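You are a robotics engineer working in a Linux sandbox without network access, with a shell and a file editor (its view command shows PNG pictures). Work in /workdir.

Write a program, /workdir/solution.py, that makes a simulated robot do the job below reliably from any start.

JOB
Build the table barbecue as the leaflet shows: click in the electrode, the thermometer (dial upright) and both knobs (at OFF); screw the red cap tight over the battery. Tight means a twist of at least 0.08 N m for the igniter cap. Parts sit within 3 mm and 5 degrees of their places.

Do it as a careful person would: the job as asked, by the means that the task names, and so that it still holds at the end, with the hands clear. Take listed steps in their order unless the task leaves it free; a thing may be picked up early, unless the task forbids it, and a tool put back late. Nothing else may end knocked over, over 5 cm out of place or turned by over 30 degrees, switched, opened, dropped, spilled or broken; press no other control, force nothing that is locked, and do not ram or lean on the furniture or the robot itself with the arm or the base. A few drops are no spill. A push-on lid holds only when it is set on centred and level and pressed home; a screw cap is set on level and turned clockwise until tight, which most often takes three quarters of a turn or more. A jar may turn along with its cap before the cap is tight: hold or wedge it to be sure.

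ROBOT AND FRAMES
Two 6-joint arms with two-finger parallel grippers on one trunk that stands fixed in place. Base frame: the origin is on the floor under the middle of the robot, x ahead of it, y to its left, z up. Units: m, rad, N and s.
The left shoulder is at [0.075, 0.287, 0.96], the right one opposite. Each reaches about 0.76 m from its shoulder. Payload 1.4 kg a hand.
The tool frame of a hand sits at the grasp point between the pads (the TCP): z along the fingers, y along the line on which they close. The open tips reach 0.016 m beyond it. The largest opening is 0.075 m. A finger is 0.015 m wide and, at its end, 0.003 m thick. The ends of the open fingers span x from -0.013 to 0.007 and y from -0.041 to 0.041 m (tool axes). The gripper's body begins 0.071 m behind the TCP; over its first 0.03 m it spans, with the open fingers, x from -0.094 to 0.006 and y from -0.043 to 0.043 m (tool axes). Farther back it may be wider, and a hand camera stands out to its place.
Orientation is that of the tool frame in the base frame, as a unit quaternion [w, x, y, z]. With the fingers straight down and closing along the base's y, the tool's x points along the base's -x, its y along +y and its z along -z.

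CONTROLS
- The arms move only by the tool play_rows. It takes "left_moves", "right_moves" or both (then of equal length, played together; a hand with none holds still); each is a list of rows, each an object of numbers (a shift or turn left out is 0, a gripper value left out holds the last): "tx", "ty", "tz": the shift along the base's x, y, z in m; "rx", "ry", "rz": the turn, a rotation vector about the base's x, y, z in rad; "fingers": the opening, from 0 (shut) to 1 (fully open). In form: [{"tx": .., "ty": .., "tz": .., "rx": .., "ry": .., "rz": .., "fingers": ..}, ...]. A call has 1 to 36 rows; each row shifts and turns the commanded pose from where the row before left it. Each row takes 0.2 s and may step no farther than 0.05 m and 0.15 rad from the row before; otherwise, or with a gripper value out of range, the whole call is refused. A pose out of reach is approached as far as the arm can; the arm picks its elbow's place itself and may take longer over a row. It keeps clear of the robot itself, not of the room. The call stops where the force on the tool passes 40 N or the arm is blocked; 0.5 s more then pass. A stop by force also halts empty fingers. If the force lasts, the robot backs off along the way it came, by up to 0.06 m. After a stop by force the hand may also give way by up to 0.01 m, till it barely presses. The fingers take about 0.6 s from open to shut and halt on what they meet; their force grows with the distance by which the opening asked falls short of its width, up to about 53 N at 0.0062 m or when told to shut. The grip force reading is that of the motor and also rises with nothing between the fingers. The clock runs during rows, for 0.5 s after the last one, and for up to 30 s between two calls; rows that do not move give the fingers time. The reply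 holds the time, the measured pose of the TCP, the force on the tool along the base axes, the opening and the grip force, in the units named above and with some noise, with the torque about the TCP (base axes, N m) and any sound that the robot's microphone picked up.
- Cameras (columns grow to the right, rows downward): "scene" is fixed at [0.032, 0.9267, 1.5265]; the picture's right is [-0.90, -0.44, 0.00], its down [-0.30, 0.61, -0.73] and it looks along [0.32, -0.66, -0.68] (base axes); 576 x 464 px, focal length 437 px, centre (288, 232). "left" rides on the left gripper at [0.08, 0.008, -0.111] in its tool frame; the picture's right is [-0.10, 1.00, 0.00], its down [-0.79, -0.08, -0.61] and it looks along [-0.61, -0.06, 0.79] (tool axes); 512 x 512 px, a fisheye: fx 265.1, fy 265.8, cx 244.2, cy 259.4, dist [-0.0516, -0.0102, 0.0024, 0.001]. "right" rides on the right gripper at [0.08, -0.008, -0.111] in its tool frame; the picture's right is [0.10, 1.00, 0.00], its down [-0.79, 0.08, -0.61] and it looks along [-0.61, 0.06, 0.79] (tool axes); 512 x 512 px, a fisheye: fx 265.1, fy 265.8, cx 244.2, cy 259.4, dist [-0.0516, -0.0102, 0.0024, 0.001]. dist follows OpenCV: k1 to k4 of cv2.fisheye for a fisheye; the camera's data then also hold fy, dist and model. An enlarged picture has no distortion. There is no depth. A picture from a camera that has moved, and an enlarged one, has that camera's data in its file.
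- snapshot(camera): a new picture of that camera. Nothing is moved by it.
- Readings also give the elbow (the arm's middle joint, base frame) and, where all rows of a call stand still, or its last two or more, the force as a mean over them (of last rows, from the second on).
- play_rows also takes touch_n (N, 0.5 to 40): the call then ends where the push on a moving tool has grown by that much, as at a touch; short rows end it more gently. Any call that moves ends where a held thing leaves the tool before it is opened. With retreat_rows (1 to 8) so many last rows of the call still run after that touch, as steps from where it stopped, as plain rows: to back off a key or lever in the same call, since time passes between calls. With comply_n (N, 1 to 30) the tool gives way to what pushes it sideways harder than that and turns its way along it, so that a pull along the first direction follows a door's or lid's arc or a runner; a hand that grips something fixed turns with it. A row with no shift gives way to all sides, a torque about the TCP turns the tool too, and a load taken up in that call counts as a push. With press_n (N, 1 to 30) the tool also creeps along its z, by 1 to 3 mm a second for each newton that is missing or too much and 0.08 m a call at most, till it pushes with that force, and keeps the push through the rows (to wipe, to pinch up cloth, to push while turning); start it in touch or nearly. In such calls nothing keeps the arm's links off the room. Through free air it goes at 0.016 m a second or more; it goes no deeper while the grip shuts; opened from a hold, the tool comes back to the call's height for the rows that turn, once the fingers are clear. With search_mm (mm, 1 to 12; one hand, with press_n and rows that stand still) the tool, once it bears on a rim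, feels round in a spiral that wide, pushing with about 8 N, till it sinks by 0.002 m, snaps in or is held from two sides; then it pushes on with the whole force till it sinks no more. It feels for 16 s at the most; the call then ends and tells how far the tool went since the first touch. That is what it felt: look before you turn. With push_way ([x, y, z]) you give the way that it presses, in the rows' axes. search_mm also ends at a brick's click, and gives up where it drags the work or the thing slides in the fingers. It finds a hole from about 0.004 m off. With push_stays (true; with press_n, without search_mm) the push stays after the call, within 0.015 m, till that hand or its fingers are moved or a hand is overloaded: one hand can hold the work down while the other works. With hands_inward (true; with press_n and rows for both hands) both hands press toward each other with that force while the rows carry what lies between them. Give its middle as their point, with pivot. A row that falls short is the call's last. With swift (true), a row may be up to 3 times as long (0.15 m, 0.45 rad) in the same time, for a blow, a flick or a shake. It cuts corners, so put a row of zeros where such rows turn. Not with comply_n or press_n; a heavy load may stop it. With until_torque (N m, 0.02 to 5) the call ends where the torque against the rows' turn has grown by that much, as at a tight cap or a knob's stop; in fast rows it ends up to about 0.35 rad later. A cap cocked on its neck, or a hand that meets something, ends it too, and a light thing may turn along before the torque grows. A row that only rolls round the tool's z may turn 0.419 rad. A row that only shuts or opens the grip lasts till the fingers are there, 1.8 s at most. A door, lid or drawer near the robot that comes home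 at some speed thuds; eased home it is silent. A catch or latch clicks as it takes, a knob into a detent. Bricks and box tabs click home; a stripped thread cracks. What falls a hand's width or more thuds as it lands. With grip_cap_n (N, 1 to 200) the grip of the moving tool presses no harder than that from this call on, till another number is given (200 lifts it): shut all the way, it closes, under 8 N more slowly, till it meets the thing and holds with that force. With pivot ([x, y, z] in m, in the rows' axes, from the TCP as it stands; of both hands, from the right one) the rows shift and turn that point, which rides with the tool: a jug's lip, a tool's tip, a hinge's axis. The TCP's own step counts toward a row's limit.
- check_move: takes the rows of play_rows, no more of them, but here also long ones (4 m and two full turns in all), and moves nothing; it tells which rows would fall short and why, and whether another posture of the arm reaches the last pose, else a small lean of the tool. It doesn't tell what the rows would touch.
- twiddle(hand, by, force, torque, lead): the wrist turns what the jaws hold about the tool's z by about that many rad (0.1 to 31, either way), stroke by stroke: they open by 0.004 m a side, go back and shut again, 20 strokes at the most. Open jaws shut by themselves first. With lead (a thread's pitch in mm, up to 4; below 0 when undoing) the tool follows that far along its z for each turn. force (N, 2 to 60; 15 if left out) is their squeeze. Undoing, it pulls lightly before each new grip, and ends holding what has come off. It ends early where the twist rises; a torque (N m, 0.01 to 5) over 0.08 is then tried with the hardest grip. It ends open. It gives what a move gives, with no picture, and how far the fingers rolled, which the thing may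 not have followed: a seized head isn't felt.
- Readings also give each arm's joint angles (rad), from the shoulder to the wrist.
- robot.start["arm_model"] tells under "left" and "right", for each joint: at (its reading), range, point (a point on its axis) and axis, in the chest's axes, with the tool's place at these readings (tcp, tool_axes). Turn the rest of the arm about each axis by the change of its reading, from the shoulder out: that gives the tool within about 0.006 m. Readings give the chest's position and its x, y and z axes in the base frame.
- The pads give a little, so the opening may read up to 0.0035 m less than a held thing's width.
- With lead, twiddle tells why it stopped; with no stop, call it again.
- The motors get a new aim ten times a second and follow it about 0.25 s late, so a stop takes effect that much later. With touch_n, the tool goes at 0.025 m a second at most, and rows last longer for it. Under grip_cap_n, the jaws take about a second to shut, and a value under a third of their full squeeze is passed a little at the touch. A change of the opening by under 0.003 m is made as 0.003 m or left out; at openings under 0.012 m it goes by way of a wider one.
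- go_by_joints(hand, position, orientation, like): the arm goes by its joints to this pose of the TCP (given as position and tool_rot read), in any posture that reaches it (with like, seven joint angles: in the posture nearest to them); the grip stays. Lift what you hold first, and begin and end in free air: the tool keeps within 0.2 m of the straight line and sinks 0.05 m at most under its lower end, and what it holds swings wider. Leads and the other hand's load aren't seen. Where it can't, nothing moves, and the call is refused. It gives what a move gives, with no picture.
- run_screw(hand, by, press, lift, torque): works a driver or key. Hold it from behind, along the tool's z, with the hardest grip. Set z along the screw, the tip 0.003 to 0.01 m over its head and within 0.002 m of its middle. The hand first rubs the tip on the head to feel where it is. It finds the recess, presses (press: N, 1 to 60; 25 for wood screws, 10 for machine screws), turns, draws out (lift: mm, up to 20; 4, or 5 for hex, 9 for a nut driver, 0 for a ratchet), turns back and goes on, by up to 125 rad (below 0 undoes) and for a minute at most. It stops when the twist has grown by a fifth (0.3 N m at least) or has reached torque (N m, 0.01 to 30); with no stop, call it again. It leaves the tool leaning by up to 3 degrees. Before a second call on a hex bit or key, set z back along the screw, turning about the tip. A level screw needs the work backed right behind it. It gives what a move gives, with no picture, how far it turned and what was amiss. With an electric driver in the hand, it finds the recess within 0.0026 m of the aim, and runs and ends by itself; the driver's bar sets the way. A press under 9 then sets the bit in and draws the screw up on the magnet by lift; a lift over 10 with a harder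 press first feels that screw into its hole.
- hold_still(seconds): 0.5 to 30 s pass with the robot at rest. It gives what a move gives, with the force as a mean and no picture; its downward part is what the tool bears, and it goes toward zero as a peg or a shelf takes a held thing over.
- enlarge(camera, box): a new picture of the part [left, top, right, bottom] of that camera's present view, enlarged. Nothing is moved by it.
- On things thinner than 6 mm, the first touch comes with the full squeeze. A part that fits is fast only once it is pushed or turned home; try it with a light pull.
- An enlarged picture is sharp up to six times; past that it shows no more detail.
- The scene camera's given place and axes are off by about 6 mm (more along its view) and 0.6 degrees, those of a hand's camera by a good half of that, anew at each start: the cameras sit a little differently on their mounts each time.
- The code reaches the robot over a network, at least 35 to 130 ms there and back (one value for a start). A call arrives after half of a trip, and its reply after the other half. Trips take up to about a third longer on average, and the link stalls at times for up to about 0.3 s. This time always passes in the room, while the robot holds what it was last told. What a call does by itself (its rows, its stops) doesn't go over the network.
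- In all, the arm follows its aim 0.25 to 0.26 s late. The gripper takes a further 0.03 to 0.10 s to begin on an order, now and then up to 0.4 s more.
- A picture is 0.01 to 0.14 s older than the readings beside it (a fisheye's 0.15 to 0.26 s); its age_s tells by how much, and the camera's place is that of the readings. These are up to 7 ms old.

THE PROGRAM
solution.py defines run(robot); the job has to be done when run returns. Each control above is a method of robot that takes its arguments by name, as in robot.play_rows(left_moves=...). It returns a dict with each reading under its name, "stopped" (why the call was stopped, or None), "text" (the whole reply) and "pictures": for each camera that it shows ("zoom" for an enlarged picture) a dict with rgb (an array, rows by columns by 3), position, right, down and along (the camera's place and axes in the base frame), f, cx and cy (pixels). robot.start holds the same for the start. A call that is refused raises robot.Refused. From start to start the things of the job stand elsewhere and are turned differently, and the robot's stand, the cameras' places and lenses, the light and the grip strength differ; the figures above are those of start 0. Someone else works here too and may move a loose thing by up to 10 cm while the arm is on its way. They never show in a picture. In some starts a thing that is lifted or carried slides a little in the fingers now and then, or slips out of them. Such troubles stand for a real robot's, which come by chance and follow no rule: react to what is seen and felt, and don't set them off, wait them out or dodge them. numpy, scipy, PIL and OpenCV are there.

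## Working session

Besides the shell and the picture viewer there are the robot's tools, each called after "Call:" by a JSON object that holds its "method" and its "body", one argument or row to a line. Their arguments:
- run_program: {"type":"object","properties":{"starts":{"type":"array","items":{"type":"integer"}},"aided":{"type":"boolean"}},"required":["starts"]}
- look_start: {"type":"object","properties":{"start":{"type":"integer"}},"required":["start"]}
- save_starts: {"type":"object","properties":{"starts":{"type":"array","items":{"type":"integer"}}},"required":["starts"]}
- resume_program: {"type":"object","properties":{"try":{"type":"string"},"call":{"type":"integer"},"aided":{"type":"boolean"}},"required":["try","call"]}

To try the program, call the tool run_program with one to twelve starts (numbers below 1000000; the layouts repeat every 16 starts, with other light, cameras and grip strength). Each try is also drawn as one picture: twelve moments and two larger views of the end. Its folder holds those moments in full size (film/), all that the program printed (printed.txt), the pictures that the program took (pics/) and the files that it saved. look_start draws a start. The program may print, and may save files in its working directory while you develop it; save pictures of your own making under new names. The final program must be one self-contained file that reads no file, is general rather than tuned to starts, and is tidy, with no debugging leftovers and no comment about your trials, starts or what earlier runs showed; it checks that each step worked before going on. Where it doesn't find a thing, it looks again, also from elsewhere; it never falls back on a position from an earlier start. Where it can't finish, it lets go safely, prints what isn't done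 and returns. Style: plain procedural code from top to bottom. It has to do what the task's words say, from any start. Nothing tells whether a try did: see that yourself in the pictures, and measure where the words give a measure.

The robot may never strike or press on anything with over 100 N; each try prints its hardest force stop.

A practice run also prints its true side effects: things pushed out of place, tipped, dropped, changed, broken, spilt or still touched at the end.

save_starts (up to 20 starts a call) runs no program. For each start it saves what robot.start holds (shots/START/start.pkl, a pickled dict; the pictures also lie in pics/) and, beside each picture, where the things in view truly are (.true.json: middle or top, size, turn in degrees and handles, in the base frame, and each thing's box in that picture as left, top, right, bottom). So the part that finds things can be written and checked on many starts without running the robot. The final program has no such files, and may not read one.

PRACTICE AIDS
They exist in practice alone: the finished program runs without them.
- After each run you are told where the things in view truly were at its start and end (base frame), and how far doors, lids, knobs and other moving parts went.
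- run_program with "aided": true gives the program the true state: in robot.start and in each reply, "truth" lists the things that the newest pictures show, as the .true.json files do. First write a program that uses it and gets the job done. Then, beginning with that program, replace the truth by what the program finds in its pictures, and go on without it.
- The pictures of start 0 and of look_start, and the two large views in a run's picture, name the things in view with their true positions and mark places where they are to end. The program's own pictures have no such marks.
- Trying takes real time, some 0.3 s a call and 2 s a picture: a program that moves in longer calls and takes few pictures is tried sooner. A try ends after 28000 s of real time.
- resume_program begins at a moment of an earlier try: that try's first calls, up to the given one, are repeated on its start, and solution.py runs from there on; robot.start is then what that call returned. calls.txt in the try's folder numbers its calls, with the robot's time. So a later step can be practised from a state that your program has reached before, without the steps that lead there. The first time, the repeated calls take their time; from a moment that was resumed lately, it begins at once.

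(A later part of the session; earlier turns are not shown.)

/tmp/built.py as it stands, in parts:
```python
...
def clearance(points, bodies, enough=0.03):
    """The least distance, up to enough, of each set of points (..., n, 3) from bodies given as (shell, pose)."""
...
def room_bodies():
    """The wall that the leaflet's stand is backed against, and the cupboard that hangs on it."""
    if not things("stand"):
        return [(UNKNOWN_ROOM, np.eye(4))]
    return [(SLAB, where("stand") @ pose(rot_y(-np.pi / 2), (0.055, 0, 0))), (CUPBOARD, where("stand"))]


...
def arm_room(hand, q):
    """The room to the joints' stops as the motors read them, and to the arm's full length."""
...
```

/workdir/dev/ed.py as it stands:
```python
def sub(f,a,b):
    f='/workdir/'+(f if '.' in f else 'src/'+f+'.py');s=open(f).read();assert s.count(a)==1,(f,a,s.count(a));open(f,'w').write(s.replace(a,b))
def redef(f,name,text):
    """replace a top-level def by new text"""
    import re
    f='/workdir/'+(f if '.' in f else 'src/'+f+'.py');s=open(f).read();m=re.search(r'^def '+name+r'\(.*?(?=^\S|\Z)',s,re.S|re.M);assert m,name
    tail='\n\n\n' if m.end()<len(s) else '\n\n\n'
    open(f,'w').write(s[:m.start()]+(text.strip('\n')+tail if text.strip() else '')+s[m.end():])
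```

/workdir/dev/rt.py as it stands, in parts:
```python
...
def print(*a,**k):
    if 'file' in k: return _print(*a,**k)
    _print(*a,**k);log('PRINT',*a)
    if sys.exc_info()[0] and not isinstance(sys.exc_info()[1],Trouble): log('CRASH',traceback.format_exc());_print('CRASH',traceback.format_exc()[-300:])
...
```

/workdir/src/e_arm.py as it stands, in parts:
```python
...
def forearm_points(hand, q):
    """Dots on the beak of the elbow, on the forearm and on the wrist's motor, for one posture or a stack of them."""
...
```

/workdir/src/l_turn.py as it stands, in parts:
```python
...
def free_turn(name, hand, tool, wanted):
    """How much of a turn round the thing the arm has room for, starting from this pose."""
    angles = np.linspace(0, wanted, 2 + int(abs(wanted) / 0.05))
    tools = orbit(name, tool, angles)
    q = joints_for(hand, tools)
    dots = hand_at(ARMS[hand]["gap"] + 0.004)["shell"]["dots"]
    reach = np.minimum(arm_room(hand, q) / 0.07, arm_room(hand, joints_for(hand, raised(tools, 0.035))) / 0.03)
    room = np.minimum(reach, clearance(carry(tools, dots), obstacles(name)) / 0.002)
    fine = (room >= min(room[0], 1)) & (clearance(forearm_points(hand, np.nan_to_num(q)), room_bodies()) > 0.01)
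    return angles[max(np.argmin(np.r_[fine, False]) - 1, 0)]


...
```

```bash
cd /workdir && ./lg 064_start133 1100 1390 | grep -v " > \| see \|home_in\|SEAT\|lower" | cut -c1-150 | head -60; python - <<'EOF'
import pickle,numpy as np
np.set_printoptions(precision=1,suppress=True)
r=pickle.load(open('/workdir/runs/064_start133/rec.pkl','rb'))
for c,n,k,rep in r:
    if c in(1236,1260,1300,1320,1340,1360): print(c,np.degrees(rep['left_joint angles']),np.degrees(rep['right_joint angles']))
EOF
```

```text
1107 1624 REACH_BACK cap
1116 1636 REACH_BACK cap
1128 1659 REACH_BACK cap
1137 1676 LET_GO cap
1141 1680 friction [1.2 1.9 0.2 5. 4.5 4.8] [0.3 4.4 1.5 5. 4.2 5.]
1141 1680 SAVE put cap real 1442
1141 1680 TAKE hood left cost 2.0
1141 1680 TRAVEL left [535. 398. 870.] tilt 40
1160 1705 held -0.2 0.2 0.0 |-0.1 0.1 0.1
1160 1705 friction [0.7 2.8 0.8 5. 4.5 4.8] [0.3 4.4 1.5 5. 4.2 5.]
1160 1705 SAVE took hood real 1456
1160 1705 FEED_IN hood roll 0
1160 1705 TRAVEL left [535. 100. 1001.] tilt 40
1183 1736 MAKE_FAST hood
1183 1736 LET_GO hood
1186 1742 CHECK_LAYER hood
1188 1742 friction [0.7 3. 2.4 5. 4.5 4.8] [0.3 4.4 1.5 5. 4.2 5.]
1188 1742 SAVE put hood real 1495
1188 1742 TAKE thermometer right cost 2.1
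1188 1742 TRAVEL right [401. -238. 812.] tilt 40
1188 1742 TRAVEL left [220. 480. 970.] tilt 0
1210 1778 held -1.8 0.2 -0.2 |-0.0 -1.0 0.3
1210 1778 friction [0.7 3. 2.4 5. 4.5 4.8] [0.3 2.1 0.3 5. 4.2 5.]
1210 1778 SAVE took thermometer real 1514
1210 1778 FIND_MARKS thermometer
1211 1778 marks thermometer 1211 facing 0.99 peak 0.50 at 0
1211 1778 FEED_IN thermometer roll 0
1211 1778 TRAVEL right [488. 94. 987.] tilt 41
1303 1873 MAKE_FAST thermometer
1303 1873 SET_UPRIGHT thermometer
1303 1873 FIND_MARKS thermometer
1304 1873 marks thermometer 1304 facing 1.00 peak 0.41 at 4
1304 1873 PRINT thermometer: SVD did not converge
1304 1873 CRASH Traceback (most recent call last):
 File "/workdir/src/m_job.py", line 194, in assemble
 fit_part(choose_part(kind_name, seat), seat)
 ~~~~~~~~^^^^^^^^^^^^^^^^^^^^^^^^^^^^^^^^^^^^
 File "/workdir/src/m_job.py", line 140, in fit_part
 if make_fast(name, seat, plan["pose"]):
 ~~~~~~~~~^^^^^^^^^^^^^^^^^^^^^^^^^^
 File "<string>", line 117, in _w
 File "<string>", line 35, in w
 File "/workdir/src/m_job.py", line 58, in make_fast
 done = not turnable or set_upright(name, seat)
 ~~~~~~~~~~~^^^^^^^^^^^^
 File "<string>", line 35, in w
 File "/workdir/src/l_turn.py", line 94, in set_upright
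 go_round(name, hand, room)
 ~~~~~~~~^^^^^^^^^^^^^^^^^^
 File "/workdir/src/l_turn.py", line 29, in go_round
 if drive(hand, joints_for(hand, tools), pace, 2):
 ~~~~~^^^^^^^^^^^^^^^^^^^^^^^^^^^^^^^^^^^^^^^^
 File "/workdir/src/g_motion.py", line 72, in drive
 ~~~~~^^^^^^^^^^^^^
 File "/workdir/src/g_motion.py", line 67, in share
 return max(row_share(step_to(commands[a], commands[b])) / pace,
 ~~~~~~~^^^^^^^^^^^^^^^^^^^^^^^^^^
 File "/workdir/src/a_base.py", line 77, in step_to
 return np.r_[B[:3, 3] - A[:3, 3], rotvec(B[:3, :3] @ A[:3, :3].T)]
 ~~~~~~^^^^^^^^^^^^^^^^^^^^^^^^^
1236 [-49.7   1.9   0.  105.3  72.8  87.9  -7.6] [  55.8   58.1    0.    37.1   67.4  125.6 -111.4]
1260 [-49.7   1.9   0.  105.3  72.8  87.9  -7.6] [  55.8   58.7    0.    37.5   67.4  125.8 -110.4]
1300 [-49.7   1.9   0.  105.3  72.8  87.8  -7.5] [  56.3   58.7    0.    39.    66.1  127.9 -111.7]
1320 [-49.7   1.9   0.  105.3  72.9  87.8  -7.5] [ 59.7  30.7   0.  116.8  16.1 105.4 -16. ]Traceback (most recent call last):
  File "<stdin>", line 5, in <module>
KeyError: 'left_joint angles'
```

```bash
cd /workdir && cat dev/audit.py; grep -n "SEAT cup\|SAVE\|PRINT\|FIND_FIREBOX" runs/064_start132/log.txt | cut -c1-150 | head -50; grep -n "def firebox_pieces" -A45 src/c_models.py
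```

```text
# last true pose of each part against its seat (aided runs): mm and degrees
import sys
exec(open('/workdir/dev/rt.py').read())
describe_kinds()
for d in sorted(sum([glob.glob(f'/workdir/runs/{a}*') for a in sys.argv[1:]],[])):
    last={};H={};box0=None
    for f in sorted(glob.glob(d+'/ov/[0-9]*.pkl')):
        tr=[t for t in pickle.load(open(f,'rb'))[0]['truth'] if 'yaw' in t]
        for t in tr:
            if truth_kind(t) in('firebox','hood'): H[truth_kind(t)]=truth_pose(t)
        if box0 is None and 'firebox' in H: box0=H['firebox']
        for t in tr:
            k=truth_kind(t);h='hood' if k=='thermometer' else 'firebox'
            if k in SEATS and h in H:
                T=inverse(H[h])@truth_pose(t);i=int(np.argmin([norm(mid_of(k,T)-mid_of(k,s)) for s in SEATS[k]['seats']]));s=SEATS[k]['seats'][i]
                e=(mid_of(k,T)-mid_of(k,s))/MM
                if norm(e)<60: last[k,i]=(e,t['tilt'],0 if KINDS[k]['turns']==ROUND and k!='thermometer' else min(abs(wrap(yaw_of(A)))/DEG for A in (alike(KINDS[k],T) if k not in('thermometer','knob') else [T])),int(f[-8:-4]))
    o=[]
    for k in SEATS:
        for i in range(len(SEATS[k]['seats'])):
            if (k,i) not in last: o.append(f'{k}:NONE');continue
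            e,tl,y,n=last[k,i];bad=norm(e)>2.6 or tl>3 or y>3.5
            o.append(f"{k[:3]} {norm(e):.1f}"+(f' !!{e} t{tl} y{y:.0f} @{n}' if bad else ''))
    print(d[-11:],'box moved %.0f;'%(norm(H['firebox'][:3,3]-box0[:3,3])/MM),' '.join(o))
79:  29    73 FIND_FIREBOX_ANEW 
107:  38    91 FIND_FIREBOX_ANEW 
148:  53   136 FIND_FIREBOX_ANEW 
163:  57   145 FIND_FIREBOX_ANEW 
174:  57   145 SAVE survey real 238
180:  60   153 FIND_FIREBOX_ANEW 
211:  78   181  SAVE took electrode real 262
238:  97   210  SAVE down electrode real 284
257: 113   239  SAVE took electrode real 302
264: 118   255 PRINT electrode: it has shifted in the fingers
270: 125   270  FIND_FIREBOX_ANEW 
290: 140   298   SAVE down electrode real 355
327: 169   361 PRINT electrode: it lies the other way round
355: 194   401  SAVE took electrode real 429
416: 233   449  SAVE put electrode real 477
435: 249   472  SAVE took cup real 491
440: 253   483  SEAT cup believed 1.5 -0.9 130.3 |-0.1 -1.5 -0.2  true [  1.5  -2.6 131.5] tilt 0 yaw -180
443: 255   486  SEAT cup believed 0.7 -0.7 98.8 |-0.0 -0.6 -0.1  true [  0.6  -1.6 100.5] tilt 0 yaw -180
447: 257   491  SEAT cup believed -1.0 1.1 13.9 |0.0 0.2 0.3  true [-1.3  0.5 15.5] tilt 0 yaw -179
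452: 259   492  SEAT cup believed 0.9 0.3 12.6 |0.0 -0.1 0.4  true [ 0.6 -0.6 14.5] tilt 0 yaw -179
459: 263   496  SEAT cup believed 1.9 -0.8 12.3 |-0.1 -0.6 0.3  true [ 1.6 -1.6 13.5] tilt 0 yaw -179
464: 265   498  SEAT cup believed 0.3 -0.5 11.5 |-0.2 -0.4 0.2  true [-0.4 -1.5 13.5] tilt 0 yaw -179
475: 272   506  SEAT cup believed -0.5 -0.3 -2.1 |-0.0 -0.0 0.3  true [-1.4 -1.5  0.5] tilt 0 yaw -179
483: 277   513  SEAT cup believed -2.2 -0.7 -1.3 |1.2 1.6 179.9  true [-1.4 -1.5  0.5] tilt 0 yaw 1
485: 277   513  SAVE put cup real 523
516: 299   550  SAVE took burner 2 real 543
539: 315   571  SAVE down burner 2 real 554
567: 338   604  SAVE took burner 2 real 568
616: 367   654  SAVE put burner 2 real 611
644: 387   686  SAVE took burner 1 real 626
669: 404   708  SAVE down burner 1 real 637
695: 425   739  SAVE took burner 1 real 651
759: 461   790  SAVE put burner 1 real 692
787: 483   828  SAVE took tent 2 real 712
810: 500   848  SAVE down tent 2 real 726
831: 516   873  SAVE took tent 2 real 740
884: 550   926  SAVE put tent 2 real 787
903: 567   952 PRINT tent: it slipped out
943: 608  1056  SAVE took tent 1 real 899
1006: 649  1114  SAVE put tent 1 real 955
1063: 702  1208  SAVE took tent 3 real 1010
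1159: 756  1285  SAVE put tent 3 real 1092
1176: 771  1308  SAVE took grate 1 real 1107
1231: 803  1361  SAVE put grate 1 real 1168
1247: 819  1386  SAVE took grate 2 real 1183
1307: 855  1449  SAVE put grate 2 real 1269
1327: 872  1482  SAVE took knob 1 real 1284
1401: 917  1539  SAVE put knob 1 real 1349
1422: 934  1563  SAVE took knob 2 real 1363
1472: 967  1608  SAVE put knob 2 real 1415
38:def firebox_pieces():
39-    """The panel is at -y; the origin lies under the middle of the box."""
40-    body = loft([outline(125.5, 81.4, 27, 10.4), outline(130.5, 86, 104, 12.4), outline(136, 91, 104, 16.4),
41-                 outline(136, 91, 108, 16.4), outline(130, 85, 108, 10.4), outline(130, 85, 115, 10.4),
42-                 outline(126, 81.1, 118, 6.4), outline(126, 81.1, 97.5, 6.4), outline(120, 75, 97.5, 1),
43-                 outline(120, 75, 29.5, 1)], ["green"] * 6 + ["grey"] * 3)
44-    walls = [block(0, 0, 126, 82, 0, 29.5, "green")]
45-    fittings = [block(0, -121.8, 125, 30.2, 46, 95, "green"),
46-                lathe([(10.7, 95), (10.7, 99.8), (7.3, 99.8), (7.3, 95)], "black", 0, -122, sides=16),
47-                lathe([(5.9, 29.5), (5.9, 39.3)], "steel", -52, 0, sides=16),
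48-                lathe([(2, 39.3), (2, 47), (1, 49)], "brass", -52, 0, sides=10)]
49-    for s in (-1, 1):
50-        walls += [loft([outline(3, 82, 29.5, 0, s * 123), outline(5.2, 86, 97.5, 0, s * 125.2)], "green"),
51-                  block(0, s * 80.5, 126, 5.5, 29.5, 97.5, "green"),
52-                  block(s * 128, 0, 2, 85, 97.5, 118, "green"), block(0, s * 83, 130, 2, 97.5, 118, "green"),
53-                  block(s * 131, 0, 5, 91, 103, 108, "green"), block(0, s * 86, 136, 5, 103, 108, "green")]
54-        fittings += [lathe([(2.6, 95), (2.6, 106.7), (1.4, 109.2)], "brass", s * 80, -122, sides=12),
55-                     lathe([(3.3, 41), (3.3, 48.6), (2.1, 51.6)], "brass", s * 80, -57, sides=12),
56-                     lathe([(2.25, 41), (2.25, 49.2), (1.1, 51.7)], "steel", s * 80, 57, sides=8),
57-                     block(0, s * 72.4, 120, 3.3, 68.6, 68.7, "steel")]
58-        for e in (-1, 1):
59-            fittings += [block(s * 80, e * 57.1, 10.8, 8.9, 29.5, 41, "grey"),
60-                         block(s * 25.9, 1.1 + e * 53.9, 6.4, 1.25, 29.5, 37.6, "steel"),
61-                         block(s * 31.1, 1.1 + e * 48.7, 1.25, 6.4, 29.5, 37.6, "steel")]
62-            fittings += [prism([(e * x, 81.4), (e * x - 3, 77.4), (e * x - 3, 68.7), (e * x + 3, 68.7), (e * x + 3, 77.4)],
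63-                               s * 72.4 - 3.3, s * 72.4 + 3.3, "steel") for x in (29.1, 50.9, 109.1)]
64-    return [body] + fittings, walls + fittings
65-
66-
67-def stand_pieces():
68-    foot = block(0, 0, 66.7, 215, 0, 89, "beech")
69-    leaflet = turned(block(0, 0, 1.5, 205, 0, 292.4, "paper"), rot_y(0.286), (-67, 0, 90))
70-    behind = prism([(-72, 0), (66, 0), (66, 375), (12, 375), (-72, 90)], -217, 217, "beech")
71-    return [foot, leaflet], [behind]
72-
73-
74-def rack_pieces():
75-    wood = block(0, 0, 25, 55, 0, 24, "beech")
76-    return [wood] + [lathe([(r, 24), (r, 24.1)], "black", 0, y, sides=12) for r, y in ((2.5, -29), (7, 31))], [wood]
77-
78-
79-def electrode_pieces():
80-    return ([lathe([(5.7, 0), (6.2, 0.6), (6.2, 20.8), (3, 23.9)], "white", sides=20),
81-             lathe([(1, 23.9), (1, 28.9)], "grey", sides=6)],
82-            [lathe([(6.4, 0), (6.4, 21), (1, 29)], "white", sides=12)])
83-
```

```bash
cd /workdir && cat > /tmp/e.py <<'EOF'
exec(open('/workdir/dev/ed.py').read())
sub('l_turn',"""    fine = (room >= min(room[0], 1)) & (clearance(forearm_points(hand, np.nan_to_num(q)), room_bodies()) > 0.01)
""","""    fine = (room >= min(room[0], 1)) & (arm_room(hand, q) >= min(arm_room(hand, q[0]), 0))
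    fine &= clearance(forearm_points(hand, np.nan_to_num(q)), room_bodies()) > 0.01
""")
EOF
python /tmp/e.py && sed -n 12,26p src/l_turn.py; grep -n "joints_for(" src/*.py | grep -v "arm_room" | cut -c1-170
```

```text
def free_turn(name, hand, tool, wanted):
    """How much of a turn round the thing the arm has room for, starting from this pose."""
    angles = np.linspace(0, wanted, 2 + int(abs(wanted) / 0.05))
    tools = orbit(name, tool, angles)
    q = joints_for(hand, tools)
    dots = hand_at(ARMS[hand]["gap"] + 0.004)["shell"]["dots"]
    reach = np.minimum(arm_room(hand, q) / 0.07, arm_room(hand, joints_for(hand, raised(tools, 0.035))) / 0.03)
    room = np.minimum(reach, clearance(carry(tools, dots), obstacles(name)) / 0.002)
    fine = (room >= min(room[0], 1)) & (arm_room(hand, q) >= min(arm_room(hand, q[0]), 0))
    fine &= clearance(forearm_points(hand, np.nan_to_num(q)), room_bodies()) > 0.01
    return angles[max(np.argmin(np.r_[fine, False]) - 1, 0)]


def go_round(name, hand, angle, sink=0.0, pace=0.7):
src/e_arm.py:52:def joints_for(hand, T):
src/f_world.py:48:    q = joints_for(hand, shift(*arm["errors"][FOOT]) @ read)
src/f_world.py:192:        motion = joint_motion(hand, joints_for(hand, pose(pointing(0), ahead)), ahead)
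src/g_motion.py:64:    strain = joints_for(hand, np.array([shift(*arm["errors"][FOOT]) @ forward(hand, q) for q in path])) - path
src/g_motion.py:87:    return joints_for(hand, np.array([nudge(start, step * t) for t in np.linspace(0, 1, 2 + int(4 * row_share(step)))]))
src/g_motion.py:249:        ups = joints_for(hand, np.array([shift(*inward * d) @ raised(T, max(height - T[2, 3], 0)) for d in np.arange(8) / 100]))
src/g_motion.py:256:        return joints_for(hand, level) if load_of(hand) == "hood" and margin > 0.02 else q
src/g_motion.py:322:    goal, load = joints_for(hand, aim), load_of(hand)
src/h_sight.py:178:        q = joints_for(hand, T)
src/j_plan.py:64:        low, high = joints_for(hand, tools), joints_for(hand, raised(tools, lift))
src/l_turn.py:17:    q = joints_for(hand, tools)
src/l_turn.py:30:    if drive(hand, joints_for(hand, tools), pace, 2):
```

Call:
{"method": "run_program", "body": {
  "starts": [134,135,136,137,138,139],
  "aided": true
}}

```text
start 134: the program ran to its end; ended at 1832 s after 1235 calls; force stops 0; side effects: none; picture: runs/065_start134/film.png
truly, at the start (base frame, m): barbecue firebox middle [0.407, 0.254, 0.799], turned -93.0 degrees; foil grease cup middle [0.275, 0.046, 0.751], turned -91.0 degrees; burner tube middle [0.502, -0.158, 0.751], turned -83.0 degrees; burner tube middle [0.477, -0.216, 0.751], turned 89.0 degrees; flame tent middle [0.424, 0.066, 0.751], turned -93.0 degrees; flame tent middle [0.49, -0.011, 0.751], turned -89.0 degrees; flame tent middle [0.419, -0.092, 0.751], turned -84.0 degrees; half grate middle [0.257, 0.632, 0.747], turned -90.0 degrees; half grate middle [0.253, 0.483, 0.747], turned -90.0 degrees; igniter battery middle [0.244, -0.126, 0.765], turned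 52.0 degrees; barbecue hood middle [0.445, 0.563, 0.793], turned -90.0 degrees; spark electrode middle [0.298, -0.041, 0.755], turned -88.0 degrees; burner knob middle [0.229, -0.045, 0.752], turned -112.0 degrees; burner knob middle [0.192, -0.163, 0.752], turned -11.0 degrees; igniter cap middle [0.186, -0.22, 0.752], turned 52.0 degrees; hood thermometer middle [0.304, -0.203, 0.752], turned -159.0 degrees
truly, at the end (base frame, m): barbecue firebox middle [0.407, 0.254, 0.799], turned -93.0 degrees; barbecue hood middle [0.438, 0.252, 0.901], turned -92.0 degrees; burner knob middle [0.32, 0.339, 0.847], turned -93.0 degrees; burner knob middle [0.312, 0.179, 0.847], turned -93.0 degrees; igniter cap middle [0.316, 0.259, 0.847], turned -98.0 degrees; hood thermometer middle [0.4, 0.254, 0.912], turned -92.0 degrees; parts block middle [0.3, -0.132, 0.754], turned -90.0 degrees
truly, parts that move: wall cupboard light button slides from 0 (shut) to 2 (open) mm: -0 at the start, -0 to -0 on the way, -0 at the end
knob: it is not where it was
knob: it is not where it was
knob: it is not where it was
The barbecue is built.

start 135: the program ran to its end; ended at 1672 s after 1164 calls; force stops 0; side effects: none; picture: runs/065_start135/film.png
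truly, at the start (base frame, m): barbecue firebox middle [0.445, 0.206, 0.799], turned -89.0 degrees; foil grease cup middle [0.317, -0.004, 0.751], turned -88.0 degrees; burner tube middle [0.392, -0.276, 0.751], turned -84.0 degrees; burner tube middle [0.582, -0.236, 0.751], turned 96.0 degrees; flame tent middle [0.514, 0.015, 0.751], turned -95.0 degrees; flame tent middle [0.585, -0.057, 0.751], turned -90.0 degrees; flame tent middle [0.592, -0.163, 0.751], turned -95.0 degrees; half grate middle [0.353, 0.588, 0.747], turned -90.0 degrees; half grate middle [0.353, 0.433, 0.747], turned -90.0 degrees; igniter battery middle [0.472, -0.166, 0.765], turned 23.0 degrees; barbecue hood middle [0.541, 0.505, 0.793], turned -91.0 degrees; spark electrode middle [0.385, -0.082, 0.746], turned -178.0 degrees; burner knob middle [0.303, -0.074, 0.752], turned -49.0 degrees; burner knob middle [0.272, -0.136, 0.752], turned -1.0 degrees; igniter cap middle [0.465, -0.211, 0.752], turned -9.0 degrees; hood thermometer middle [0.324, -0.2, 0.758], turned 179.0 degrees
truly, at the end (base frame, m): barbecue firebox middle [0.445, 0.206, 0.799], turned -89.0 degrees; barbecue hood middle [0.477, 0.207, 0.901], turned -89.0 degrees; burner knob middle [0.353, 0.285, 0.847], turned -89.0 degrees; burner knob middle [0.355, 0.125, 0.847], turned -89.0 degrees; igniter cap middle [0.354, 0.205, 0.847], turned -101.0 degrees; hood thermometer middle [0.439, 0.207, 0.912], turned -88.0 degrees; parts block middle [0.4, -0.182, 0.754], turned -90.0 degrees
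truly, parts that move: wall cupboard light button slides from 0 (shut) to 2 (open) mm: -0 at the start, -0 to -0 on the way, -0 at the end
tent: it slipped out
The barbecue is built.

start 136: the program ran to its end; ended at 1942 s after 1363 calls; force stops 0; side effects: none; picture: runs/065_start136/film.png
truly, at the start (base frame, m): barbecue firebox middle [0.533, 0.201, 0.799], turned -89.0 degrees; foil grease cup middle [0.347, 0.032, 0.751], turned -164.0 degrees; burner tube middle [0.609, -0.217, 0.751], turned -95.0 degrees; burner tube middle [0.597, -0.268, 0.751], turned 87.0 degrees; flame tent middle [0.537, 0.006, 0.751], turned -88.0 degrees; flame tent middle [0.617, -0.071, 0.751], turned -91.0 degrees; flame tent middle [0.583, -0.144, 0.751], turned -86.0 degrees; half grate middle [0.395, 0.583, 0.747], turned -82.0 degrees; half grate middle [0.403, 0.433, 0.747], turned -90.0 degrees; igniter battery middle [0.305, -0.068, 0.765], turned 40.0 degrees; barbecue hood middle [0.595, 0.513, 0.793], turned -90.0 degrees; spark electrode middle [0.47, -0.047, 0.755], turned -107.0 degrees; burner knob middle [0.382, -0.068, 0.752], turned 76.0 degrees; burner knob middle [0.37, -0.155, 0.752], turned -133.0 degrees; igniter cap middle [0.35, -0.245, 0.752], turned 18.0 degrees; hood thermometer middle [0.48, -0.239, 0.763], turned 32.0 degrees
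truly, at the end (base frame, m): barbecue firebox middle [0.533, 0.201, 0.799], turned -89.0 degrees; barbecue hood middle [0.564, 0.202, 0.901], turned -89.0 degrees; burner knob middle [0.44, 0.28, 0.847], turned -89.0 degrees; burner knob middle [0.442, 0.12, 0.847], turned -88.0 degrees; igniter cap middle [0.441, 0.2, 0.847], turned -110.0 degrees; hood thermometer middle [0.527, 0.201, 0.912], turned -89.0 degrees; parts block middle [0.446, -0.191, 0.754], turned -85.0 degrees
The barbecue is built.

start 137: the program ran to its end; ended at 1786 s after 1244 calls; force stops 0; side effects: none; picture: runs/065_start137/film.png
truly, at the start (base frame, m): barbecue firebox middle [0.429, 0.211, 0.799], turned -93.0 degrees; foil grease cup middle [0.335, 0.003, 0.751], turned -65.0 degrees; burner tube middle [0.588, -0.199, 0.751], turned -89.0 degrees; burner tube middle [0.41, -0.27, 0.751], turned -100.0 degrees; flame tent middle [0.507, 0.019, 0.751], turned -95.0 degrees; flame tent middle [0.508, -0.053, 0.751], turned -90.0 degrees; flame tent middle [0.488, -0.13, 0.751], turned -95.0 degrees; half grate middle [0.294, 0.587, 0.747], turned -96.0 degrees; half grate middle [0.291, 0.436, 0.747], turned -90.0 degrees; igniter battery middle [0.237, -0.262, 0.765], turned 33.0 degrees; barbecue hood middle [0.495, 0.51, 0.793], turned -90.0 degrees; spark electrode middle [0.252, -0.129, 0.746], turned -166.0 degrees; burner knob middle [0.257, 0.102, 0.752], turned -102.0 degrees; burner knob middle [0.256, -0.187, 0.752], turned -7.0 degrees; igniter cap middle [0.48, -0.195, 0.752], turned -6.0 degrees; hood thermometer middle [0.366, -0.116, 0.764], turned -86.0 degrees
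truly, at the end (base frame, m): barbecue firebox middle [0.428, 0.211, 0.799], turned -93.0 degrees; barbecue hood middle [0.46, 0.209, 0.901], turned -93.0 degrees; burner knob middle [0.332, 0.136, 0.847], turned -96.0 degrees; burner knob middle [0.342, 0.296, 0.847], turned -93.0 degrees; igniter cap middle [0.337, 0.216, 0.847], turned -104.0 degrees; hood thermometer middle [0.422, 0.212, 0.912], turned -93.0 degrees; parts block middle [0.368, -0.145, 0.754], turned -86.0 degrees; wall cupboard light button middle [0.483, -0.35, 1.186], slid to -0.0 (shut 0.0, open 0.002)
truly, parts that move: wall cupboard light button slides from 0 (shut) to 2 (open) mm: -0 at the start, -0 to -0 on the way, -0 at the end
grate: it has swung too far in the fingers
The barbecue is built.

start 138: the program ran to its end; ended at 3943 s after 2129 calls; force stops 3, the hardest at 48 N; side effects: tg block tipped; picture: runs/065_start138/film.png
truly, at the start (base frame, m): barbecue firebox middle [0.479, 0.214, 0.799], turned -87.0 degrees; foil grease cup middle [0.315, 0.01, 0.751], turned -106.0 degrees; burner tube middle [0.546, -0.207, 0.751], turned -93.0 degrees; burner tube middle [0.539, -0.261, 0.751], turned 84.0 degrees; flame tent middle [0.541, 0.031, 0.751], turned -92.0 degrees; flame tent middle [0.541, -0.069, 0.751], turned -91.0 degrees; flame tent middle [0.543, -0.146, 0.751], turned -92.0 degrees; half grate middle [0.35, 0.587, 0.747], turned -93.0 degrees; half grate middle [0.359, 0.438, 0.747], turned -90.0 degrees; igniter battery middle [0.327, 0.195, 0.765], turned 124.0 degrees; barbecue hood middle [0.545, 0.513, 0.793], turned -90.0 degrees; spark electrode middle [0.417, -0.002, 0.746], turned -117.0 degrees; burner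 knob middle [0.402, -0.094, 0.752], turned 166.0 degrees; burner knob middle [0.288, -0.145, 0.752], turned -2.0 degrees; igniter cap middle [0.322, -0.256, 0.752], turned -152.0 degrees; hood thermometer middle [0.404, -0.178, 0.764], turned -89.0 degrees
truly, at the end (base frame, m): barbecue firebox middle [0.479, 0.214, 0.799], turned -87.0 degrees; barbecue hood middle [0.511, 0.216, 0.901], turned -87.0 degrees; burner knob middle [0.384, 0.29, 0.847], turned -87.0 degrees; burner knob middle [0.392, 0.13, 0.847], turned -87.0 degrees; igniter cap middle [0.388, 0.21, 0.847], turned 115.0 degrees; hood thermometer middle [0.473, 0.214, 0.912], turned -86.0 degrees
cup: it is not where it was
cup: there is no way to hold it
cup: it is not where it was
cup: there is no way to hold it
burner: it is not where it was
burner: it is not where it was
hood: it slipped out
thermometer: the arm met something on its way
thermometer: it is not where it was
thermometer: it is not where it was
The barbecue is built.

start 139: the program ran to its end; ended at 1985 s after 1362 calls; force stops 0; side effects: none; picture: runs/065_start139/film.png
truly, at the start (base frame, m): barbecue firebox middle [0.451, 0.2, 0.799], turned -95.0 degrees; foil grease cup middle [0.349, 0.0, 0.751], turned -86.0 degrees; burner tube middle [0.537, -0.196, 0.751], turned -85.0 degrees; burner tube middle [0.539, -0.244, 0.751], turned 87.0 degrees; flame tent middle [0.54, 0.013, 0.751], turned -90.0 degrees; flame tent middle [0.558, -0.067, 0.751], turned -88.0 degrees; flame tent middle [0.54, -0.139, 0.751], turned -90.0 degrees; half grate middle [0.353, 0.588, 0.747], turned -90.0 degrees; half grate middle [0.343, 0.441, 0.747], turned 85.0 degrees; igniter battery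 middle [0.675, -0.217, 0.765], turned 36.0 degrees; barbecue hood middle [0.545, 0.513, 0.793], turned -90.0 degrees; spark electrode middle [0.346, -0.084, 0.746], turned 148.0 degrees; burner knob middle [0.285, -0.136, 0.752], turned 98.0 degrees; burner knob middle [0.291, -0.249, 0.752], turned -63.0 degrees; igniter cap middle [0.283, 0.167, 0.752], turned 153.0 degrees; hood thermometer middle [0.387, -0.27, 0.758], turned 143.0 degrees
truly, at the end (base frame, m): barbecue firebox middle [0.451, 0.2, 0.799], turned -95.0 degrees; barbecue hood middle [0.483, 0.198, 0.901], turned -95.0 degrees; burner knob middle [0.367, 0.288, 0.847], turned -96.0 degrees; burner knob middle [0.353, 0.128, 0.847], turned -92.0 degrees; igniter cap middle [0.36, 0.208, 0.847], turned -149.0 degrees; hood thermometer middle [0.446, 0.201, 0.912], turned -94.0 degrees; parts block middle [0.4, -0.182, 0.754], turned -90.0 degrees; wall cupboard light button middle [0.533, -0.35, 1.186], slid to -0.0 (shut 0.0, open 0.002)
truly, parts that move: wall cupboard light button slides from 0 (shut) to 2 (open) mm: -0 at the start, -0 to -0 on the way, -0 at the end
cup: it is not where it was
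grate: it is not where it was
The barbecue is built.
```

```bash
cd /workdir && python dev/audit.py 065; ./lg 065_start138 0 2200 | grep "PRINT\|SAVE\|FOUND\|LOSE\|stopped\|TRUE\|PUSH" | cut -c1-260
```

```text
65_start134 box moved 0; ele 1.4 cup 1.8 bur 1.1 bur 1.4 ten 0.8 ten 1.7 ten 1.4 gra 1.0 gra 1.1 kno 1.0 kno 0.7 bat 0.7 cap 0.4 hoo 0.7 the 1.2
65_start135 box moved 0; ele 1.4 cup 2.2 bur 1.1 bur 1.1 ten 1.6 ten 1.0 ten 1.0 gra 1.7 gra 0.9 kno 0.8 kno 1.2 bat 0.6 cap 0.8 hoo 1.6 the 1.2
65_start136 box moved 0; ele 1.4 cup 1.0 bur 1.1 bur 1.4 ten 0.7 ten 1.0 ten 1.2 gra 1.7 gra 2.2 kno 1.4 kno 2.0 bat 0.8 cap 0.8 hoo 0.7 the 1.4
65_start137 box moved 1; ele 1.5 cup 2.1 bur 1.2 bur 1.1 ten 0.7 ten 1.4 ten 2.7 !![1.2 2.4 0. ] t0 y0 @1114 gra 1.4 gra 1.4 kno 0.7 kno 1.5 bat 0.4 cap 0.4 hoo 1.6 the 1.4
65_start138 box moved 0; ele 1.3 cup 1.7 bur 1.2 bur 1.3 ten 1.6 ten 0.7 ten 0.9 gra 2.0 gra 1.4 kno 1.1 kno 1.1 bat 0.9 cap 0.9 hoo 1.6 the 1.0
65_start139 box moved 0; ele 1.2 cup 1.0 bur 1.2 bur 1.1 ten 0.9 ten 2.1 ten 0.6 gra 1.2 gra 0.7 kno 1.1 kno 1.0 bat 0.2 cap 0.2 hoo 1.7 the 1.4
 131 256 FOUND firebox 0/1; hood 3/0; tent 1 4/1; tent 2 4/0; tent 3 2/1; rack 684/175; burner 1 5/0; burner 2 7/0; cup 343/17; knob 1 5/0; thermomete
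 131 256 SAVE survey real 387
 148 286 SAVE took electrode real 404
 166 315 SAVE down electrode real 429
 182 335 SAVE took electrode real 442
 211 378 SAVE put electrode real 480
 218 396 LOSE cup
 218 396 PRINT cup: it is not where it was
 302 653 LOSE rack
 314 700 LOSE cup
 314 700 PRINT cup: there is no way to hold it
 433 1103 SAVE took cup real 1325
 448 1139 LOSE cup
 448 1139 SAVE down cup real 1361
 458 1153 LOSE thermometer
 472 1188 TRUE cup [316. 16. 0.] tilt 0
 472 1188 TRUE thermometer [376. -41. 36.] tilt 180
 480 1200 TRUE cup [316. 16. 0.] tilt 0
 480 1200 TRUE thermometer [376. -41. 36.] tilt 180
 485 1209 TRUE cup [316. 16. 0.] tilt 0
 485 1209 TRUE thermometer [376. -41. 36.] tilt 180
 487 1218 TRUE cup [316. 16. 0.] tilt 0
 487 1218 TRUE thermometer [376. -41. 36.] tilt 180
 493 1222 TRUE cup [316. 16. 0.] tilt 0
 493 1222 TRUE thermometer [376. -41. 36.] tilt 180
 520 1332 LOSE knob 1
 551 1460 TRUE cup [316. 16. 0.] tilt 0
 551 1460 TRUE thermometer [376. -41. 36.] tilt 180
 555 1466 TRUE cup [316. 16. 0.] tilt 0
 555 1466 TRUE thermometer [376. -41. 36.] tilt 180
 557 1473 TRUE cup [316. 16. 0.] tilt 0
 557 1473 TRUE thermometer [376. -41. 36.] tilt 180
 573 1507 LOSE cup
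 573 1507 PRINT cup: it is not where it was
 640 1696 LOSE knob 1
 672 1809 LOSE cup
 672 1809 PRINT cup: there is no way to hold it
 702 1886 SAVE took cup real 2192
 727 1919 SAVE put cup real 2218
 750 1958 SAVE took burner 2 real 2244
 766 1989 LOSE burner 2
 766 1989 PRINT burner: it is not where it was
 784 2015 TRUE burner [348. 7. 0.] tilt 0
 784 2015 TRUE knob [415.6 -116.2 0.] tilt 0
 784 2015 TRUE thermometer [414. -81. 36.] tilt 180
 803 2042 SAVE took burner 2 real 2298
 837 2083 SAVE put burner 2 real 2329
 842 2094 LOSE knob 1
 844 2094 TRUE knob [417.6 -122.2 0.] tilt 0
 844 2094 TRUE thermometer [419. -86. 36.] tilt 180
 864 2124 SAVE took burner 1 real 2358
 878 2142 SAVE down burner 1 real 2370
 887 2158 LOSE burner 1
 887 2158 PRINT burner: it is not where it was
 902 2179 TRUE burner [356. -48. -1.] tilt 22
 902 2179 TRUE knob [417.6 -122.2 0.] tilt 0
 902 2179 TRUE thermometer [419. -86. 36.] tilt 180
 905 2186 TRUE burner [356. -48. -1.] tilt 22
 905 2186 TRUE knob [417.6 -122.2 0.] tilt 0
 905 2186 TRUE thermometer [419. -86. 36.] tilt 180
 908 2191 TRUE burner [356. -48. -1.] tilt 22
 908 2191 TRUE knob [417.6 -122.2 0.] tilt 0
 908 2191 TRUE thermometer [419. -86. 36.] tilt 180
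 935 2268 SAVE took burner 1 real 2478
 966 2308 SAVE put burner 1 real 2511
 973 2317 LOSE tent 3
 982 2328 TRUE knob [417.6 -122.2 0.] tilt 0
 982 2328 TRUE thermometer [419. -86. 36.] tilt 180
1000 2350 SAVE took tent 1 real 2540
1028 2385 SAVE put tent 1 real 2567
1050 2419 SAVE took tent 2 real 2586
1066 2443 SAVE down tent 2 real 2602
1073 2457 LOSE thermometer
1103 2512 SAVE took tent 2 real 2639
1137 2554 SAVE put tent 2 real 2671
1137 2554 PUSH_ASIDE tent 3
1173 2612 SAVE took tent 3 real 2704
1211 2655 SAVE put tent 3 real 2742
1226 2675 SAVE took tent 2 real 2754
1252 2705 SAVE put tent 2 real 2778
1267 2725 SAVE took grate 1 real 2790
1291 2757 SAVE put grate 1 real 2824
1306 2777 SAVE took grate 2 real 2835
1400 2886 SAVE put grate 2 real 2943
1418 2911 SAVE took knob 1 real 2956
1456 2956 SAVE put knob 1 real 3003
1474 2976 SAVE took knob 2 real 3016
1508 3015 SAVE put knob 2 real 3057
1525 3037 SAVE took battery real 3071
1563 3080 SAVE put battery real 3115
1585 3113 SAVE took cap real 3135
1599 3130 SAVE down cap real 3147
1616 3155 SAVE took cap real 3159
1777 3407 SAVE put cap real 3393
1795 3433 SAVE took hood real 3407
1796 3436 LOSE hood
1796 3436 PRINT hood: it slipped out
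1823 3481 SAVE took hood real 3450
1845 3508 SAVE put hood real 3476
1885 3568 PRINT thermometer: the arm met something on its way
1923 3624 SAVE took thermometer real 3576
1940 3654 LOSE thermometer
1940 3654 PRINT thermometer: it is not where it was
1981 3717 SAVE took thermometer real 3644
1992 3736 SAVE down thermometer real 3659
2012 3768 SAVE took thermometer real 3682
2028 3788 LOSE thermometer
2028 3788 PRINT thermometer: it is not where it was
2064 3852 SAVE took thermometer real 3747
2098 3897 SAVE put thermometer real 3801
2123 3933 SAVE put thermometer real 3837
2129 3943 PRINT The barbecue is built.
```

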